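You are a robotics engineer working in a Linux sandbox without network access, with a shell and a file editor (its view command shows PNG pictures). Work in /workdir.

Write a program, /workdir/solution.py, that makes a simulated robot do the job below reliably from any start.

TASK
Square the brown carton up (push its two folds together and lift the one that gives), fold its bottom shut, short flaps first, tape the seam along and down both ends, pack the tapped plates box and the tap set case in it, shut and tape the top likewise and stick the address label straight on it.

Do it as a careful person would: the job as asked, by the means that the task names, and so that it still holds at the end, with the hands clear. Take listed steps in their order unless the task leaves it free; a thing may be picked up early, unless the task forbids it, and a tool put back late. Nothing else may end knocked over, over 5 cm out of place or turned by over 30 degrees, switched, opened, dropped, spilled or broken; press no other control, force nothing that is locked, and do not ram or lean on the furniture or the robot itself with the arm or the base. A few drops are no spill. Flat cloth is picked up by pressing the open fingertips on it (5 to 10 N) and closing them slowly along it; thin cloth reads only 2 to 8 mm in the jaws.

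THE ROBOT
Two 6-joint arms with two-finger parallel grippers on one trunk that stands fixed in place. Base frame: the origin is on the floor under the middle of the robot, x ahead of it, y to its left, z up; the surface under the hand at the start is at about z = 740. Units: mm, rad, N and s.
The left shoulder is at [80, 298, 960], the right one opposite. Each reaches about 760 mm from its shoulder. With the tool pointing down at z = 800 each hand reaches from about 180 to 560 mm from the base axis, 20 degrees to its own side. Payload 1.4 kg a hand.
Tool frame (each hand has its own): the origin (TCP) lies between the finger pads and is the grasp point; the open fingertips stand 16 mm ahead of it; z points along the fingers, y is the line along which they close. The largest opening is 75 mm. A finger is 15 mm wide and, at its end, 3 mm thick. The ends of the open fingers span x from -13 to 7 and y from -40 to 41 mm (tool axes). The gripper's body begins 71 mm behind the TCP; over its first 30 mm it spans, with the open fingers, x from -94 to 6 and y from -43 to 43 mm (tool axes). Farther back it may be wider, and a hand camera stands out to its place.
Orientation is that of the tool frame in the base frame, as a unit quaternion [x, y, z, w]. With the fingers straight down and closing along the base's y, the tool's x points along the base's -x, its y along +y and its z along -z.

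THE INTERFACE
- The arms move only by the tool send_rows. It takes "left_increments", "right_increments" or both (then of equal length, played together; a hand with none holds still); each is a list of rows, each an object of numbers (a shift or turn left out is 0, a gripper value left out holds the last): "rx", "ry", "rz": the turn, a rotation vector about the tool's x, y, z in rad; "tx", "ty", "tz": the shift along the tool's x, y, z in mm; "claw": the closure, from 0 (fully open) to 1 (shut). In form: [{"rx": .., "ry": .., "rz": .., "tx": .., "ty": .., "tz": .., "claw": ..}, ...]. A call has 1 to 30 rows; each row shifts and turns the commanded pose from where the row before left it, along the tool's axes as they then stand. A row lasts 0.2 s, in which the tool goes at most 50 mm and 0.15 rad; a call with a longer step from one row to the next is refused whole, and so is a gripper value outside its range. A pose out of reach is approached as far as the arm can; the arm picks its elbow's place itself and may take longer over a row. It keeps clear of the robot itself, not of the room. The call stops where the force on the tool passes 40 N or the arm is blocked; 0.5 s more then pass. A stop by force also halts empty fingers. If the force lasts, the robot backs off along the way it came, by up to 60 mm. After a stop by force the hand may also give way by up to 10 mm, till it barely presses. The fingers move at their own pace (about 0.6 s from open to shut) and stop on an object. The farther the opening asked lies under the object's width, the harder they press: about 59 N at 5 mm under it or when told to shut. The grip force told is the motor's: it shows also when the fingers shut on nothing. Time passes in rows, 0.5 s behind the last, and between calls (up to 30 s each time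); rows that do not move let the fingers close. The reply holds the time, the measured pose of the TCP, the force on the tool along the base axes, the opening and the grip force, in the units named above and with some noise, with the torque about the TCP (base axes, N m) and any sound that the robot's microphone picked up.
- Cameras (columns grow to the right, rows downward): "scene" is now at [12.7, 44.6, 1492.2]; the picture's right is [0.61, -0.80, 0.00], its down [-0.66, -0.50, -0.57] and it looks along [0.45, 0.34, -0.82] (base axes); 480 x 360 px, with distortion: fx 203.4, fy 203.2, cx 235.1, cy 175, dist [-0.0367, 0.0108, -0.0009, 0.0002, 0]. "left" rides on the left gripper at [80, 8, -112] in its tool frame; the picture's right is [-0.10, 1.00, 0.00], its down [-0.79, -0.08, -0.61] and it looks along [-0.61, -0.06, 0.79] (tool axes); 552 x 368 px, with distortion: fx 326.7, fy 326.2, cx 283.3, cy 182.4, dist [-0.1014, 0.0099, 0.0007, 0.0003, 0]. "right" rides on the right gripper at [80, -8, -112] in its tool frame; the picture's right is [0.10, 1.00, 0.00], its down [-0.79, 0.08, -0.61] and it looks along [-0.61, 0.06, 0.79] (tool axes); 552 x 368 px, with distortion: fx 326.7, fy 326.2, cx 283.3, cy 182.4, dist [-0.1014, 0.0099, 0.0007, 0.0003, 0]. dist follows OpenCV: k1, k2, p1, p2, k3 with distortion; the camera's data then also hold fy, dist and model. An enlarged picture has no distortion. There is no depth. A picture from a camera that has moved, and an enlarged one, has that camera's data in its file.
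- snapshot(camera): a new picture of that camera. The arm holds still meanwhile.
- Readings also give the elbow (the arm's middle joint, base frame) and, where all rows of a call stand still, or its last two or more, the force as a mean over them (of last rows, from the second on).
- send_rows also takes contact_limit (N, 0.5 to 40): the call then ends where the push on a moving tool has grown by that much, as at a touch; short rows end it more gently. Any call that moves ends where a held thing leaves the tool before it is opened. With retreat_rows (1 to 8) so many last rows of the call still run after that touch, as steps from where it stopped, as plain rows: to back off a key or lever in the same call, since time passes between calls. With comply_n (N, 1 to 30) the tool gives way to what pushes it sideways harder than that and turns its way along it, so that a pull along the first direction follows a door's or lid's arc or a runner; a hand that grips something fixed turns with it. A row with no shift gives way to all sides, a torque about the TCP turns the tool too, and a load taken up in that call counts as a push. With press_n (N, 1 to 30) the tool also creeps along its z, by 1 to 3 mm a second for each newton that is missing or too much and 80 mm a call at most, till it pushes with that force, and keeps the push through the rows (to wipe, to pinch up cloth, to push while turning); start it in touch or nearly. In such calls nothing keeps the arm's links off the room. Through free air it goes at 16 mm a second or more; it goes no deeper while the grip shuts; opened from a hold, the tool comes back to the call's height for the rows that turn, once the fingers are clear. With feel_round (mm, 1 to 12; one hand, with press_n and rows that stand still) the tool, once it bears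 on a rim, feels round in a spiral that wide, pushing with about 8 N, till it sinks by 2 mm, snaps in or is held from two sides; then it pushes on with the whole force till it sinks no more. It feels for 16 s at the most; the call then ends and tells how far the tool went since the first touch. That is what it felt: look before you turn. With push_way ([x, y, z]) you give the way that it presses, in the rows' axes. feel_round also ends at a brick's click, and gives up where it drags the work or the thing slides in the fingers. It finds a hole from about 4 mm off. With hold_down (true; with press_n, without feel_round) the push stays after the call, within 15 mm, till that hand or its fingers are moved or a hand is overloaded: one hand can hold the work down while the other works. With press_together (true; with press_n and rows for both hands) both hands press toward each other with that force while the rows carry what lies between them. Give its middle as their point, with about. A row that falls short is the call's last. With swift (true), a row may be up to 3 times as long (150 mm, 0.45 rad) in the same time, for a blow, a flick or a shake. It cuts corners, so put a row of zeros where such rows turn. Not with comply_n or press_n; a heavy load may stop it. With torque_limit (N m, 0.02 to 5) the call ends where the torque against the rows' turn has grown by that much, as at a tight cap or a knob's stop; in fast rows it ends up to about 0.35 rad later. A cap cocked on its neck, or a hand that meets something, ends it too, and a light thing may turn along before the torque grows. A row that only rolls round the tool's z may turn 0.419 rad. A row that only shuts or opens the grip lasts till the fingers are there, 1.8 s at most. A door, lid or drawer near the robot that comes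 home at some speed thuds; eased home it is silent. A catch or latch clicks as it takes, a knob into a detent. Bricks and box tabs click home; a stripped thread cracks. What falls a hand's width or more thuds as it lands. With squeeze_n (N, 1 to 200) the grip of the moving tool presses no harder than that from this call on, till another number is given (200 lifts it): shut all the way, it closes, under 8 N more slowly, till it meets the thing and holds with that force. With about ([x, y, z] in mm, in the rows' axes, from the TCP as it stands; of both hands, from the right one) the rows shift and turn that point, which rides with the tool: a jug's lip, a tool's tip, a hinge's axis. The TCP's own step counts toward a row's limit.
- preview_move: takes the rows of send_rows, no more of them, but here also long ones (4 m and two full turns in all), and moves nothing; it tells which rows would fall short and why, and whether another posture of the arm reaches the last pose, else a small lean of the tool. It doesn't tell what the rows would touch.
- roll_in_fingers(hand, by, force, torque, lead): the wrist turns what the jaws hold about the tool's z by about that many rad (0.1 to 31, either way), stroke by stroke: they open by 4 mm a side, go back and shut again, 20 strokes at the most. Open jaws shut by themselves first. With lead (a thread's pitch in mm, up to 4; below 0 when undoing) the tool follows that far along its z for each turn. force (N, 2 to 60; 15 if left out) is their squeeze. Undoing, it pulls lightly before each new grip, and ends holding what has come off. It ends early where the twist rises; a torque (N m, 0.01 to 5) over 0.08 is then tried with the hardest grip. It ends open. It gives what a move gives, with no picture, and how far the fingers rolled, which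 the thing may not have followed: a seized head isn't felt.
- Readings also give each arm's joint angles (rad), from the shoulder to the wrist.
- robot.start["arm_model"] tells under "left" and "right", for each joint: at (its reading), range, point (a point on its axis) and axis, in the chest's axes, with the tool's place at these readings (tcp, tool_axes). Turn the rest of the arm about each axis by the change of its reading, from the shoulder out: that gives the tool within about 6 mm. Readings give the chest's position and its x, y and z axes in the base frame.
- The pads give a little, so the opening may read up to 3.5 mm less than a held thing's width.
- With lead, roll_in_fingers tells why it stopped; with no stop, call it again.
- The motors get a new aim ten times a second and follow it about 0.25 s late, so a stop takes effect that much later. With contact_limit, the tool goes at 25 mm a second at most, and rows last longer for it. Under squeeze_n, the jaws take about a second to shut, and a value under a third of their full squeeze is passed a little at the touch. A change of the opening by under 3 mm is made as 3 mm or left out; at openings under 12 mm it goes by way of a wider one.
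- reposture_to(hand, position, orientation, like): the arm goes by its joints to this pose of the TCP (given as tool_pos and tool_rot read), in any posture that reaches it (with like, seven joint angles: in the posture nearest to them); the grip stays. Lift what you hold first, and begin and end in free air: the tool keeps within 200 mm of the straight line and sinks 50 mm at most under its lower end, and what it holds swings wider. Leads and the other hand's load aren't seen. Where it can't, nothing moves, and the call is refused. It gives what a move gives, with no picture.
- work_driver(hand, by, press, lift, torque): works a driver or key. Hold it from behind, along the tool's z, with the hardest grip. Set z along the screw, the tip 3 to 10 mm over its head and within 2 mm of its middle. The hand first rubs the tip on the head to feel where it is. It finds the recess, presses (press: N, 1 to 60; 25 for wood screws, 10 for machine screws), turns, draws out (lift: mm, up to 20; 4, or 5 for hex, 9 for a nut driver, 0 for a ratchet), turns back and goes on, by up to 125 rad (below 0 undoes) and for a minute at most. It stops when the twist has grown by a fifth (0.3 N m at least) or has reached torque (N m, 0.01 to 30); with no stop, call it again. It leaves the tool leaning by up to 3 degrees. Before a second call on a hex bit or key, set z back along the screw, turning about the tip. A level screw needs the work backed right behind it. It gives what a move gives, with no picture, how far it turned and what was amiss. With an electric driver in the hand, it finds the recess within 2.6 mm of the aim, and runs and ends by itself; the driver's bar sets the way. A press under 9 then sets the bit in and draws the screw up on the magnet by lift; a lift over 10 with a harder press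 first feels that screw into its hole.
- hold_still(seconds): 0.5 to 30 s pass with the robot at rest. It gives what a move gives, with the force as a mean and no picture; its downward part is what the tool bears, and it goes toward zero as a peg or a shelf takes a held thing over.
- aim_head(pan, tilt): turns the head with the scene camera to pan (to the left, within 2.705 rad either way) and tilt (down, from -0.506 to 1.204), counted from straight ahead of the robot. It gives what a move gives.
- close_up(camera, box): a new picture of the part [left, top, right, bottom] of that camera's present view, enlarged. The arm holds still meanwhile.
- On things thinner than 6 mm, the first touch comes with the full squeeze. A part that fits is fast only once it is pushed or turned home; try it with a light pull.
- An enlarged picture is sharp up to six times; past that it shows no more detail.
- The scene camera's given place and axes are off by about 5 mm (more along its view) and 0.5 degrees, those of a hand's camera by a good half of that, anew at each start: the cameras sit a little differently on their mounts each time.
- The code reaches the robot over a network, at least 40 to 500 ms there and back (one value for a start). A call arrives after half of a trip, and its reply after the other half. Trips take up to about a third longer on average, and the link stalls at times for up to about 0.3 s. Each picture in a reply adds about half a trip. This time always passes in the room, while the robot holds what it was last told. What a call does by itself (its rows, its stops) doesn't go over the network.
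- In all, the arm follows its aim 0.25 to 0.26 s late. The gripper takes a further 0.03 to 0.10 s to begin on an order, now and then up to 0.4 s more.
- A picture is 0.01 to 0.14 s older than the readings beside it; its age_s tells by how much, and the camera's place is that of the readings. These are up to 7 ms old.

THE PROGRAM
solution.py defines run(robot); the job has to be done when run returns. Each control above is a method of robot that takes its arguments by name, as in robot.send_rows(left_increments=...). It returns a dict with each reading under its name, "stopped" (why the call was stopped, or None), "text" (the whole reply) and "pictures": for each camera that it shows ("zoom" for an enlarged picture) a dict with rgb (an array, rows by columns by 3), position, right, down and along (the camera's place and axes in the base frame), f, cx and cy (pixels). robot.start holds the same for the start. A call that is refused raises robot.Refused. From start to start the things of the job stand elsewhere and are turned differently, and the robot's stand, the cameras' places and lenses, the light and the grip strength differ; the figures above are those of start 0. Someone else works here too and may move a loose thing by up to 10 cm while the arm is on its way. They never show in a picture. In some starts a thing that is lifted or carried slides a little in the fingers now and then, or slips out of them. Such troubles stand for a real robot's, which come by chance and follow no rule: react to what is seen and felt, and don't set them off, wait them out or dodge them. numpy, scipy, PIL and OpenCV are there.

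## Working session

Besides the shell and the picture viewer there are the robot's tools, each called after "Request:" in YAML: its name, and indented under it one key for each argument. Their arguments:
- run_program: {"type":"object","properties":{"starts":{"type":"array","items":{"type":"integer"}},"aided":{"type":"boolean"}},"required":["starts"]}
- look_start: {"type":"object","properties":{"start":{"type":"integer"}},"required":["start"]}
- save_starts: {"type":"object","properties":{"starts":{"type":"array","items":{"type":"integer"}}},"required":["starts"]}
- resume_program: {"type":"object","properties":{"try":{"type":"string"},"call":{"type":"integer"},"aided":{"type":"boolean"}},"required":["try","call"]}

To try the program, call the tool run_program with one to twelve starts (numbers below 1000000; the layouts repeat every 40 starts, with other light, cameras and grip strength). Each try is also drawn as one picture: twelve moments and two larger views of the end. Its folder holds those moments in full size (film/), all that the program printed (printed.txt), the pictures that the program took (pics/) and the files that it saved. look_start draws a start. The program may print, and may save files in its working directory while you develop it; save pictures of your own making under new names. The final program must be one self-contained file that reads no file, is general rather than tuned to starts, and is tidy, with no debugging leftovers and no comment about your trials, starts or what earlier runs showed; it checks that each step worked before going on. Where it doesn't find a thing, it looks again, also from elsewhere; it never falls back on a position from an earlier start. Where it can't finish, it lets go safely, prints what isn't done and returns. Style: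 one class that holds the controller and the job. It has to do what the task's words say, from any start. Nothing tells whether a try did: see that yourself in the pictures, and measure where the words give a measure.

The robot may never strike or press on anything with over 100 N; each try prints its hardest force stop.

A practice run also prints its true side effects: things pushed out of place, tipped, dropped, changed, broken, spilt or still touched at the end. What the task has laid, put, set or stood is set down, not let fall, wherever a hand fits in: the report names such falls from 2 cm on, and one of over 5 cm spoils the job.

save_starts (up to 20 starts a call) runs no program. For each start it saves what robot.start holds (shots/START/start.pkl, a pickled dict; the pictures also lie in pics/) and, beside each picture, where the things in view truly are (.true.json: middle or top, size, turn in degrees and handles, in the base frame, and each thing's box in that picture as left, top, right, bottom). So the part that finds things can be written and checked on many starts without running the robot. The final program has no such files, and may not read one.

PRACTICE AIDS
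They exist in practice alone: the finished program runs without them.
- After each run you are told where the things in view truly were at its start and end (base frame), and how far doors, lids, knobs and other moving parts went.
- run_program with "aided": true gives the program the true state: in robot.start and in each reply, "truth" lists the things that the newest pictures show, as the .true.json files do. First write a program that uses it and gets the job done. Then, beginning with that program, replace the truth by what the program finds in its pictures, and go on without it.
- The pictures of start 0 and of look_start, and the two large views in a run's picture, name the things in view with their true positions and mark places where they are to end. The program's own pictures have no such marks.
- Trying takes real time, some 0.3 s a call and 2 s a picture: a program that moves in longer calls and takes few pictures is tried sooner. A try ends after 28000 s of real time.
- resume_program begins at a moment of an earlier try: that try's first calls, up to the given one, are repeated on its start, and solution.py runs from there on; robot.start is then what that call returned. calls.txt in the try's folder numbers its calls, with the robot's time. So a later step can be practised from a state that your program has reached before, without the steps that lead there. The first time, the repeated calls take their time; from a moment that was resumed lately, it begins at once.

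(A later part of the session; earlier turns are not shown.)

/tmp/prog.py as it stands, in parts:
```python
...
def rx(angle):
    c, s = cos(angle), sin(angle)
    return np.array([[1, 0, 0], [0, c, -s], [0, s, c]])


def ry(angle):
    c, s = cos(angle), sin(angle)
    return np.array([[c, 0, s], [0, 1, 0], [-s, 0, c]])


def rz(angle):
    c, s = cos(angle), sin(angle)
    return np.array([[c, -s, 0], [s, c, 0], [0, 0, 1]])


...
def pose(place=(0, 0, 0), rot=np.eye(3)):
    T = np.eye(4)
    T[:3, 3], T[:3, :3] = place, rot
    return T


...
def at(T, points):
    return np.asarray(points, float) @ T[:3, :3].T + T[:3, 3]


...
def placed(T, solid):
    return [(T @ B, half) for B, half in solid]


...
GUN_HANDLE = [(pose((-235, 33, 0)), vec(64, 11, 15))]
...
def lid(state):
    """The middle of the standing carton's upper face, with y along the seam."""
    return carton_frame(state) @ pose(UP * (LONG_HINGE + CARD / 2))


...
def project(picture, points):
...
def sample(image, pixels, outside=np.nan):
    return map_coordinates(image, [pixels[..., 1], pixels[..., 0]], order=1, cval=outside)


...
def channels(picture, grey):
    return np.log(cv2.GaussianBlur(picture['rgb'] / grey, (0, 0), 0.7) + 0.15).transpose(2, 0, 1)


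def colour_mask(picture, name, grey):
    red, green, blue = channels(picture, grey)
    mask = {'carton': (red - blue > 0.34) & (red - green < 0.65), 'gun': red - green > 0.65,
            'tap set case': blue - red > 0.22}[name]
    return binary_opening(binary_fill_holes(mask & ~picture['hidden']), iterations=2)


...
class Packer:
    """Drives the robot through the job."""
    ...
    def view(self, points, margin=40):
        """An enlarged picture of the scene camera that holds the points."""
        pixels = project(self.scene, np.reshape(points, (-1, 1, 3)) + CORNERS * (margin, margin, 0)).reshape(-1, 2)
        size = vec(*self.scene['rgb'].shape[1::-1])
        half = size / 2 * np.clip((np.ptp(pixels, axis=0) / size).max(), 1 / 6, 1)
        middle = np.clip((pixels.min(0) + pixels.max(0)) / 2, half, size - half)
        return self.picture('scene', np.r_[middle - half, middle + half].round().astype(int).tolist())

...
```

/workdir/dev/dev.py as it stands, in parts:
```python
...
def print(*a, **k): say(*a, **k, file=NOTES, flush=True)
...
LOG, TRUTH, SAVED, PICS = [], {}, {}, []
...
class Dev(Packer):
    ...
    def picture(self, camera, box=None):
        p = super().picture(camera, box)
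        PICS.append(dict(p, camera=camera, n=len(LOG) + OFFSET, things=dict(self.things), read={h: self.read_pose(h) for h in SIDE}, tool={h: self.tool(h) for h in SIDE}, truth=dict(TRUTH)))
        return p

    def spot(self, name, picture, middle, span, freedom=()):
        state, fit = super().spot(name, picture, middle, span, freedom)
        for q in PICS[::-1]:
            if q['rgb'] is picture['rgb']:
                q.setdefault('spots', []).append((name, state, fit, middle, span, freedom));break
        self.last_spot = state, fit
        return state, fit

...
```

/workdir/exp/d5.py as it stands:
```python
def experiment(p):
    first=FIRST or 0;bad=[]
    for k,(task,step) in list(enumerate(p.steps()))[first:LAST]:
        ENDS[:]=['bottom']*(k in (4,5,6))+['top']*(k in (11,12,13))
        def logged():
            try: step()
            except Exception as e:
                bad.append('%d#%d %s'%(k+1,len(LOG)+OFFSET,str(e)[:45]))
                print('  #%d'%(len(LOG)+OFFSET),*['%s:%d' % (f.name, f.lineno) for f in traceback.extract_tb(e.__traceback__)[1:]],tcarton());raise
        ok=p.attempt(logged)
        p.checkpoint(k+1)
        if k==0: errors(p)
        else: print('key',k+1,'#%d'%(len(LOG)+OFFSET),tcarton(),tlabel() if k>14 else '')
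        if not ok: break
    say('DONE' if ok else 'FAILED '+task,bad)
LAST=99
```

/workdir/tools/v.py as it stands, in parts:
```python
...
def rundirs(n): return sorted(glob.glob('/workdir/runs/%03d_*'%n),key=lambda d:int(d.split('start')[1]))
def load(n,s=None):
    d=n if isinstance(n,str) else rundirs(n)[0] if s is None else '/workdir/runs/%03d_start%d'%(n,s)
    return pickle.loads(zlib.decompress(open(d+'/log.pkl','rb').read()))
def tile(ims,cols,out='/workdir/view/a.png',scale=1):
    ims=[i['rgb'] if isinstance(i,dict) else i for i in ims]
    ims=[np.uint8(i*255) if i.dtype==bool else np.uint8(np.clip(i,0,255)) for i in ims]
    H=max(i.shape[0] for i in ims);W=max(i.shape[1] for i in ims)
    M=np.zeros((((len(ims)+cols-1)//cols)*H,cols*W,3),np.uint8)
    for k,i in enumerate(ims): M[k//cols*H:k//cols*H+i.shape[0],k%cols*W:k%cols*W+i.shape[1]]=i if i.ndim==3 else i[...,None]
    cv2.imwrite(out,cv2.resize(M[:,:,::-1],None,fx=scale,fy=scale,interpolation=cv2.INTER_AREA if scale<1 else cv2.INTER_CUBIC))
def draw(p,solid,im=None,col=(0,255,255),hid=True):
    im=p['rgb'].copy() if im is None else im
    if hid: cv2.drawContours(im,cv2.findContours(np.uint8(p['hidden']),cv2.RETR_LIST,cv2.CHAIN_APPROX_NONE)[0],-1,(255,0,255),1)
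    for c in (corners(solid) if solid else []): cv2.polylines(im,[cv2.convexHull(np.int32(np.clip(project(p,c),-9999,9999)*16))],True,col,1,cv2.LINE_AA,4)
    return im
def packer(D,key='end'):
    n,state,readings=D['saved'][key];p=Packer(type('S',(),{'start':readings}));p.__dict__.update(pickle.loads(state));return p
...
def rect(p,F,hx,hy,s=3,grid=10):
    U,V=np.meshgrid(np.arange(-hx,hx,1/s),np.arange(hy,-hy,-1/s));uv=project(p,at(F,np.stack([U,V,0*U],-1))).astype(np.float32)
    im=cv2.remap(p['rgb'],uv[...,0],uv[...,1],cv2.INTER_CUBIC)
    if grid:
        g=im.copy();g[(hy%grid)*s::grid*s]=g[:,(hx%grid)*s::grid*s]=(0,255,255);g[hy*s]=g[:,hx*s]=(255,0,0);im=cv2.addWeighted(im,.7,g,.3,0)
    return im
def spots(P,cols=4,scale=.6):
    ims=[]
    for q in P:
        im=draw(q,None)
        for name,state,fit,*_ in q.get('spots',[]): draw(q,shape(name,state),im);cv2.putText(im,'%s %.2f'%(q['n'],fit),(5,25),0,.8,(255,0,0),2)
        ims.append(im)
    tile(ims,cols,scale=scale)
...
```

```bash
cd /workdir && cat > tools/tp.py <<'E'
"""tape passes and checks of runs"""
exec(open('/workdir/tools/v.py').read())
def prof(q,grey,points,across):
    red, green, _ = channels(q, grey)
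    tape, card = (np.median([sample(red - green, project(q, points + across * side)) for side in sides], 0) for sides in ((-12, -6, 0, 6, 12), (-52, -46, -40, 40, 46, 52)))
    return ''.join('#' if v>.07 else '+' if v>.045 else '-' if v>.025 else '.' for v in tape-card)
for r in map(int,sys.argv[1:]):
    for d in rundirs(r):
        D=load(d);G=D['log'];p=packer(D);o=[];off=D['offset']
        for q in D['pics']:
            w=G[q['n']-1-off]['who']
            if 'taped' in w[-4:] and 'find' not in w and any('roll' in l['who'] for l in G[max(q['n']-40-off,0):q['n']-off]):
                top=lid(q['things']['carton']);end=1 if q['camera']=='scene' else -1
                s=prof(q,p.grey,at(top,[(0,end*104,-k) for k in (12,30,48)]),top[:3,0])
                o.append('#%d %s %s'%(q['n'],s[::-1],prof(q,p.grey,at(top,[(0,a,0) for a in range(90,-91,-20)]),top[:3,0])) if end>0 else s+' |')
        print(d.split('start')[1],*o)
E
python3 tools/tp.py 78 79 80 81
```

```text
3 #350 ... ...+#.-##. ... | #526 ### ########## ### |
7 #351 ... ...#.+##.. ... | #532 ### ########## ### |
8 #403 ... ..##.###.. ... | #597 #+. .--..-.--. #639 ### ########## ### |
9 #356 ... ...#..##.. ... | #538 #.. ########## #578 ### ########## ### |
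10 #356 ... ..##.###.. ... | #561 ### ########## ### |
11 #362 ... ...#..##+. ... | #767 ### ########## ### |
12 #406 ... ..##.###.. ... |
13
14 #362 ... ..##.###.. ... | #655 #-. .######### #696 ### ########## ### |
15 #364 ... ..##.###.. ... | #574 ### ########## ### |
12 #368 ... ...#..##.. ... | #567 ### ########## ### |
13 #378 ... ..##.###.. ... | #576 ### ########## ### |
16 #346 ... ..##.###.. ... | #534 ### ########## ### |
17 #390 ... ...#.###.. ... | #578 ### ########## ### |
18 #339 -## ###......# #379 ... ..##.###.. ... | #582 ### ########## ### |
19 #364 ... ..#..###.. ... | #550 ### ########## ### |
40 #374 ... .+..##...# -+# | #570 ### ########## ### |
41 #368 ... ...#.###.. ... | #556 ### ########## ### |
42 #471 ... ........## #505 -.. ........## #539 -.. ........## #573 ... ........##
43 #349 ... ....#..##. ... | #536 ### ########## ### |
44 #360 ... ..#-.###.. ... | #555 ### ########## ### |
45 #353 ... ..##.###.. ... | #540 ### ########## ### |
46 #351 ... ...#..##.. ... | #548 ### ########## ### |
51 #393 ... ...#..###. ... | #581 ### ########## ### |
```

```bash
cd /workdir && sed -i 's/things=dict(self.things), read/things={k: v.copy() for k, v in self.things.items()}, read/; s/append((name, state, fit, middle, span, freedom))/append((name, state.copy(), fit, middle.copy(), span, freedom))/' dev/dev.py && cat > exp/drop.py <<'E'

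DROPS=[]
_call=Dev.call
def call(self,control,**a):
    r=_call(self,control,**a)
    if DROPS and control=='send_rows' and LOG[-1]['who'][-len(DROPS[0][1]):]==DROPS[0][1]:
        DROPS[0][2]-=1
        if DROPS[0][2]==0:
            h=DROPS.pop(0)[0]
            _call(self,'send_rows',**{h+'_increments':[{'claw':0}]*6})
            print('dropped',[(t['centre'],t['yaw'],t['tilt']) for t in LOG[-1].get('truth') or [] if 'gun' in t['name']])
            r=dict(r,text='');self.pending=h
    return r
Dev.call=call
def play(self,*a,**k):
    Packer.play(self,*a,**k)
    h=self.__dict__.pop('pending',None)
    if h: del self.held[h];raise RuntimeError('dropped on purpose')
Dev.play=play
E
echo "DROPS[:]=[[R,['run_tape','travel'],1]];LAST=7" > exp/x.py; ./build -r 081_start42 6 exp/d5.py exp/drop.py exp/x.py
```

```text
resume 081_start42 368
```

Request:
resume_program:
  try: "081_start42"
  call: 368
  aided: true

```text
start 42: the program ran to its end; ended at 948 s after 177 calls; force stops 0; side effects: none; picture: runs/082_start42/film.png
truly, at the start (base frame, mm): brown carton middle [378.0, -17.0, 742.0], turned -93.0 degrees; tapped plates box middle [326.0, 169.0, 762.0], turned -92.0 degrees; brown carton inside top [339.0, -15.0, 813.0], turned -93.0 degrees; tap set case middle [423.0, 305.0, 754.0], turned -127.0 degrees; address label middle [584.0, 254.0, 815.0], turned -79.0 degrees; brown carton front bottom flap middle [297.0, -13.0, 742.0], turned to 0.0 degrees (shut 90.0, open 0.0); brown carton left bottom flap middle [302.0, 17.0, 748.0], turned to 0.0 degrees (shut 90.0, open 0.0); brown carton back bottom flap middle [289.0, -152.0, 751.0], turned to 0.0 degrees (shut 90.0, open 0.0); brown carton left wall middle [380.0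, 13.0, 748.0], turned to 2.0 degrees (shut 90.0, open 0.0); brown carton back wall middle [371.0, -157.0, 751.0], turned to 178.0 degrees (shut 90.0, open 0.0); brown carton left top flap middle [457.0, 9.0, 748.0], turned to 0.0 degrees (shut 90.0, open 0.0); brown carton front top flap middle [459.0, -21.0, 742.0], turned to 0.0 degrees (shut 90.0, open 0.0); brown carton back top flap middle [452.0, -161.0, 751.0], turned to 0.0 degrees (shut 90.0, open 0.0); label feeder middle [610.0, 259.0, 777.0], turned -79.0 degrees; red tape gun middle [451.0, -382.0, 769.0], turned 12.0 degrees; thick washer middle [103.0, 501.0, 774.0], turned 0.0 degrees
truly, at the end (base frame, mm): brown carton middle [375.0, -106.0, 856.0], turned -32.0 degrees; tapped plates box middle [368.0, 463.0, 762.0], turned 0.0 degrees; brown carton inside top [413.0, -44.0, 896.0], turned -32.0 degrees; tap set case middle [366.0, 381.0, 754.0], turned -180.0 degrees; address label middle [584.0, 254.0, 815.0], turned -79.0 degrees
truly, parts that move: brown carton front bottom flap turns from 90 (shut) to 0 (open) degrees: 0 at the start, 0 to 90.4 on the way, 52.8 at the end; brown carton left bottom flap turns from 90 (shut) to 0 (open) degrees: 0 at the start, -1.4 to 100.7 on the way, 88.6 at the end; brown carton back bottom flap turns from 90 (shut) to 0 (open) degrees: 0 at the start, 0 to 90.3 on the way, 53.2 at the end; brown carton left wall turns from 90 (shut) to 0 (open) degrees: 2 at the start, 2 to 135 on the way, 87.3 at the end; brown carton back wall turns from 90 (shut) to 0 (open) degrees: 178 at the start, 45 to 178 on the way, 92.7 at the end; brown carton left top flap turns from 90 (shut) to 0 (open) degrees: 0 at the start, 0 to 0.3 on the way, 0.2 at the end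; brown carton front top flap turns from 90 (shut) to 0 (open) degrees: 0 at the start, -0.8 to 6.2 on the way, 1.5 at the end; brown carton back top flap turns from 90 (shut) to 0 (open) degrees: 0 at the start, -0.2 to 5.3 on the way, 0.6 at the end
FAILED tape the bottom ['7#402 dropped on purpose', '7#428 the gun is not to be seen', '7#454 the gun is not to be seen', '7#480 the gun is not to be seen', '7#506 the gun is not to be seen', '7#532 the gun is not to be seen']
```

```bash
cd /workdir && grep dropped runs/082_start42/notes.txt | head -1; python3 - <<'E'
exec(open('tools/v.py').read())
D=load(82,42)
P=[q for q in D['pics'] if 402<q['n']<428 and q.get('spots',[['']])[0][0]=='gun']
print(P[-1]['truth']['red tape gun'])
spots(P[:3],3,.7)
E
```

```text
dropped [([525.0, -325.0, 767.0], 126.0, 176)]
{'name': 'red tape gun', 'centre': [525.0, -325.0, 767.0], 'size': [307.0, 125.0, 58.0], 'yaw': 126.0, 'tilt': 176, 'foot_top_z': [727.0, 808.0], 'handles': [[566.0, -411.0, 761.0]], 'n': 58}
```

View /workdir/view/a.png

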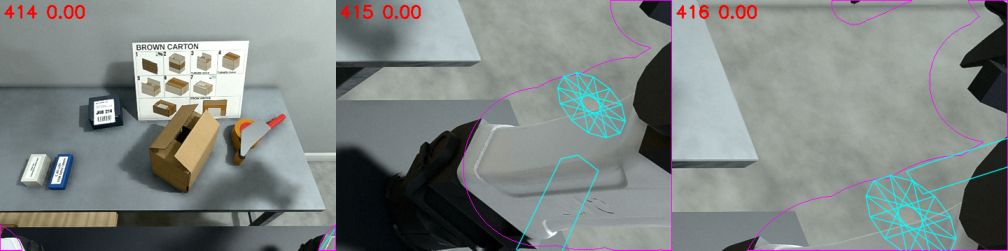

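```bash
cd /workdir; cat > exp/d4.py <<'E'
def experiment(p):
    p.view([(430,-470,769),(620,-200,769)],10)
E
./build -r 082_start42 7 exp/d4.py
```

```text
resume 082_start42 540
```

Request:
resume_program:
  try: "082_start42"
  call: 540
  aided: true

```text
start 42: the program ran to its end; ended at 948 s after 6 calls; force stops 0; side effects: none; picture: runs/083_start42/film.png
truly, at the start (base frame, mm): brown carton middle [378.0, -17.0, 742.0], turned -93.0 degrees; tapped plates box middle [326.0, 169.0, 762.0], turned -92.0 degrees; brown carton inside top [339.0, -15.0, 813.0], turned -93.0 degrees; tap set case middle [423.0, 305.0, 754.0], turned -127.0 degrees; address label middle [584.0, 254.0, 815.0], turned -79.0 degrees; brown carton front bottom flap middle [297.0, -13.0, 742.0], turned to 0.0 degrees (shut 90.0, open 0.0); brown carton left bottom flap middle [302.0, 17.0, 748.0], turned to 0.0 degrees (shut 90.0, open 0.0); brown carton back bottom flap middle [289.0, -152.0, 751.0], turned to 0.0 degrees (shut 90.0, open 0.0); brown carton left wall middle [380.0, 13.0, 748.0], turned to 2.0 degrees (shut 90.0, open 0.0); brown carton back wall middle [371.0, -157.0, 751.0], turned to 178.0 degrees (shut 90.0, open 0.0); brown carton left top flap middle [457.0, 9.0, 748.0], turned to 0.0 degrees (shut 90.0, open 0.0); brown carton front top flap middle [459.0, -21.0, 742.0], turned to 0.0 degrees (shut 90.0, open 0.0); brown carton back top flap middle [452.0, -161.0, 751.0], turned to 0.0 degrees (shut 90.0, open 0.0); label feeder middle [610.0, 259.0, 777.0], turned -79.0 degrees; red tape gun middle [451.0, -382.0, 769.0], turned 12.0 degrees; thick washer middle [103.0, 501.0, 774.0], turned 0.0 degrees
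truly, at the end (base frame, mm): brown carton middle [374.0, -106.0, 856.0], turned -32.0 degrees; brown carton inside top [412.0, -45.0, 896.0], turned -32.0 degrees; tap set case middle [366.0, 381.0, 754.0], turned -180.0 degrees; address label middle [584.0, 254.0, 815.0], turned -79.0 degrees
truly, parts that move: brown carton front bottom flap turns from 90 (shut) to 0 (open) degrees: 0 at the start, 0 to 90.4 on the way, 52.8 at the end; brown carton left bottom flap turns from 90 (shut) to 0 (open) degrees: 0 at the start, 0 to 90 on the way, 88.6 at the end; brown carton back bottom flap turns from 90 (shut) to 0 (open) degrees: 0 at the start, 0 to 90.3 on the way, 53.2 at the end; brown carton left wall turns from 90 (shut) to 0 (open) degrees: 2 at the start, 2 to 87.3 on the way, 87.3 at the end; brown carton back wall turns from 90 (shut) to 0 (open) degrees: 178 at the start, 92.7 to 178 on the way, 92.7 at the end; brown carton left top flap turns from 90 (shut) to 0 (open) degrees: 0 at the start, 0 to 0.2 on the way, 0.2 at the end; brown carton front top flap turns from 90 (shut) to 0 (open) degrees: 0 at the start, 0 to 2.7 on the way, 1.5 at the end; brown carton back top flap turns from 90 (shut) to 0 (open) degrees: 0 at the start, 0 to 1.3 on the way, 0.3 at the end
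```

```bash
cd /workdir && python3 - <<'E'
exec(open('tools/v.py').read())
D=load(83,42);q=D['pics'][0];p=packer(D)
F=pose((560,-406,761),rz(126)@ry(-4)@rx(180))@pose((235,-33,0))
a=rect(q,F@pose((-150,40,-25)),160,80,3,20)
m=colour_mask(q,'gun',p.grey)
tile([a,draw(q,placed(F,GUN_HANDLE),np.uint8(q['rgb']*(.5+.5*m[...,None])))],2,scale=.7)
E
```

```text
(no output)
```

View /workdir/view/a.png

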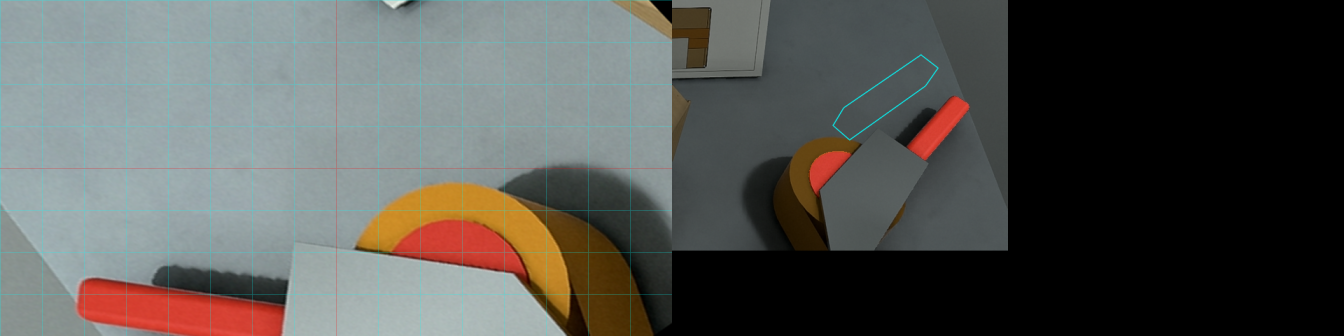

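```bash
cd /workdir && wc -l prog/* && ls exp tools && ls runs 2>/dev/null | tail -5
```

```text
  353 prog/10_geometry.py
  170 prog/15_poses.py
  292 prog/20_vision.py
  188 prog/30_motion.py
  162 prog/40_look.py
   65 prog/50_handling.py
  275 prog/60_carton.py
  108 prog/70_tape.py
   30 prog/80_pack.py
   49 prog/85_label.py
   65 prog/90_job.py
 1757 total
exp:
d1.py
d2.py
d3.py
d4.py
d5.py
drop.py
e1.py
e10.py
e11.py
e12.py
e13.py
e14.py
e15.py
e16.py
e17.py
e18.py
e19.py
e2.py
e20.py
e3.py
e4.py
e5.py
e6.py
e7.py
e8.py
e9.py
gun.py
x.py

tools:
cal.py
cal2.py
cal3.py
cal4.py
cal5.py
cal6.py
cal7.py
col.py
ed.py
lay.py
m.py
mm.py
mock.py
mont.py
tile.py
tp.py
u.py
v.py
081_start45
081_start46
081_start51
082_start42
083_start42
```

```bash
cd /workdir && cat prog/70_tape* 
```

```text
    # Taping

    def gun_rest(self):
        """A place for the gun in the hand beside the work, turned so that the hand can take it either way round."""
        others = self.obstacles('carton') + [(on_table(self.work_spot()), vec(170, 130, 100))]

        def merit(state):
            now, *later = (min(self.slack(R, shifted(gun_frame(state) @ grip, UP * height)) for height in (0, 80))
                           for grip in (self.held[R][1], TAPING_GRIP, *CARRYING_GRIPS[:2]))
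            now = min(now, gap(balls_of(bulk('gun', state), 40), others) - 15)
            return min(now, 3), min(now, *later)

        return max((vec(x, y, yaw) for x in (400, 430, 460) for y in (-330, -355, -380) for yaw in range(-60, 181, 10)),
                   key=merit)

    def take_gun(self):
        """Takes the gun for taping. Where the wrist cannot turn that far as the gun lies, it is laid anew."""
        for _ in range(3):
            state = self.find('gun')
            if self.gun_home is None:
                self.gun_home = state
            if self.grip_room(R, 'gun', state, TAPING_GRIP) > 10:
                break
            self.pick(R, 'gun', CARRYING_GRIPS)
            self.put(R, self.gun_rest())
        self.pick(R, 'gun', [TAPING_GRIP])

    def return_gun(self):
        for _ in range(4):
            state = self.find('gun')
            if norm((state - self.gun_home)[:2]) < 18 and abs(wrapped(state[2] - self.gun_home[2])) < 8:
                return
            both = [grip for grip in CARRYING_GRIPS
                    if min(self.grip_room(R, 'gun', place, grip) for place in (state, self.gun_home)) > 4]
            self.pick(R, 'gun', both or CARRYING_GRIPS)
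            self.put(R, self.gun_home if both else self.gun_rest())
        raise RuntimeError('the gun does not come back to its place')

    def run_tape(self):
        """Rolls the tape up one end of the carton, along the seam and down the other end, and cuts it."""
        def gun(along, height, slope, ahead=0, down=0):
            return self.holding(R, gun_on(state, along, height, slope), rz(state[2]) @ (0, ahead, -down))

        def roll(*stations, speed=30):
            """Gives how far along the seam and how high the roller has got."""
            self.heard = ''
            self.move({R: [gun(*station) for station in stations]}, speed)
            return (inv(lid(state)) @ self.tool(R) @ inv(self.held[R][1]))[1:3, 3]

        wall = HALF_LENGTH + CARD / 2 + ROLLER
        state = self.approach('carton', lambda state: {L: seam_hold(state, 65)}, 50)
        self.move({L: [seam_hold(state, 40, 2), seam_hold(state, 2, 14)]}, 40)
        self.push_on({L: seam_hold(state, 0)}, speed=40)
        self.travel(R, gun(-wall - 20, 0, 96))
        roll((-wall - 20, -58, 96), speed=80)
        roll((-wall, -58, 96, 5.5))
        roll((-wall, -10, 96, 5.5))
        lag = -88 - roll((-wall, 0, 96, 1), (-wall, 32, 96), (-88, 32, 95))[0]
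        _, level = roll((lag - 88, 32, 95), (lag - 88, ROLLER, 95), (lag - 92, ROLLER, 95, 0, 8))
        if level < -3:
            raise RuntimeError('the roller does not get onto the carton')
        roll((lag - 45, level, 95, 0, 6.5))
        self.move({L: [seam_hold(state, 0), shifted(seam_hold(state, 45), rz(state[2]) @ LEFT * 40)]}, 80)
        self.travel(L, side_hold(state, 35), 24)
        self.move({L: [side_hold(state, 0), side_hold(state, 0, 20)]}, 40)
        lag = 85 - roll((0, level, 85, 0, 6.5), (50, level, 65, 0, 6.5), (85, level, 54, 0, 6.5))[0]
        roll((lag + 104, level, 47, 0, 6.5), (lag + 112, level - 2, 45, 0, 3))
        for out in (12, 22, 32):
            if roll((wall + out, level - 8, 43), (wall + out, level - 28, 43))[1] < level - 15:
                break
        else:
            raise RuntimeError("the roller does not get over the carton's edge")
        face = roll((wall, level - 28, 43, -2))[0]
        end = 2 * level - 95 - roll((face, level - 27, 43, -5.5))[1]
        roll((face, end, 43, -5.5), speed=20)
        for slope in (50, 58, 66, 74):
            roll((face, end, slope, -3))
            if 'snap' in self.heard:
                break
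        roll((wall + 35, -58, 55), (wall + 35, 45, 55), speed=80)
        self.move({L: [side_hold(state, 0), side_hold(state, 35)]}, 60)
        state[UPPER] = 90
        self.stand_clear(L)

    def tape(self):
        lower = self.things['carton'][LOWER]
        for _ in range(3):
            self.find('carton', [form(upper=(fold, fold, 90, 90), lower=lower) for fold in (LONG_REST, 90)])
            shut = self.taped()
            self.things['carton'][UPPER][:2] = 90 if shut else LONG_REST
            if shut:
                return
            self.take_gun()
            self.run_tape()
            self.put(R, self.gun_rest())
        raise RuntimeError('the tape has a gap')

    def taped(self):
        """Whether tape lies along the whole seam and down both ends. A hand's camera looks at the far end."""
        state = self.at_work()
        top = lid(state)
        near, far = (at(top, [(0, end * 104, -depth) for depth in (12, 30, 48)]) for end in (1, -1))
        seam = at(top, [(0, along, 0) for along in range(-90, 91, 15)])
        if not tape_shows(self.view(corners(carton_solid(state))), self.grey, np.r_[near, seam], top[:3, 0]):
            return False
        self.travel(R, end_outlook(state), 75)
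        return tape_shows(self.picture(R), self.grey, far, top[:3, 0])
```

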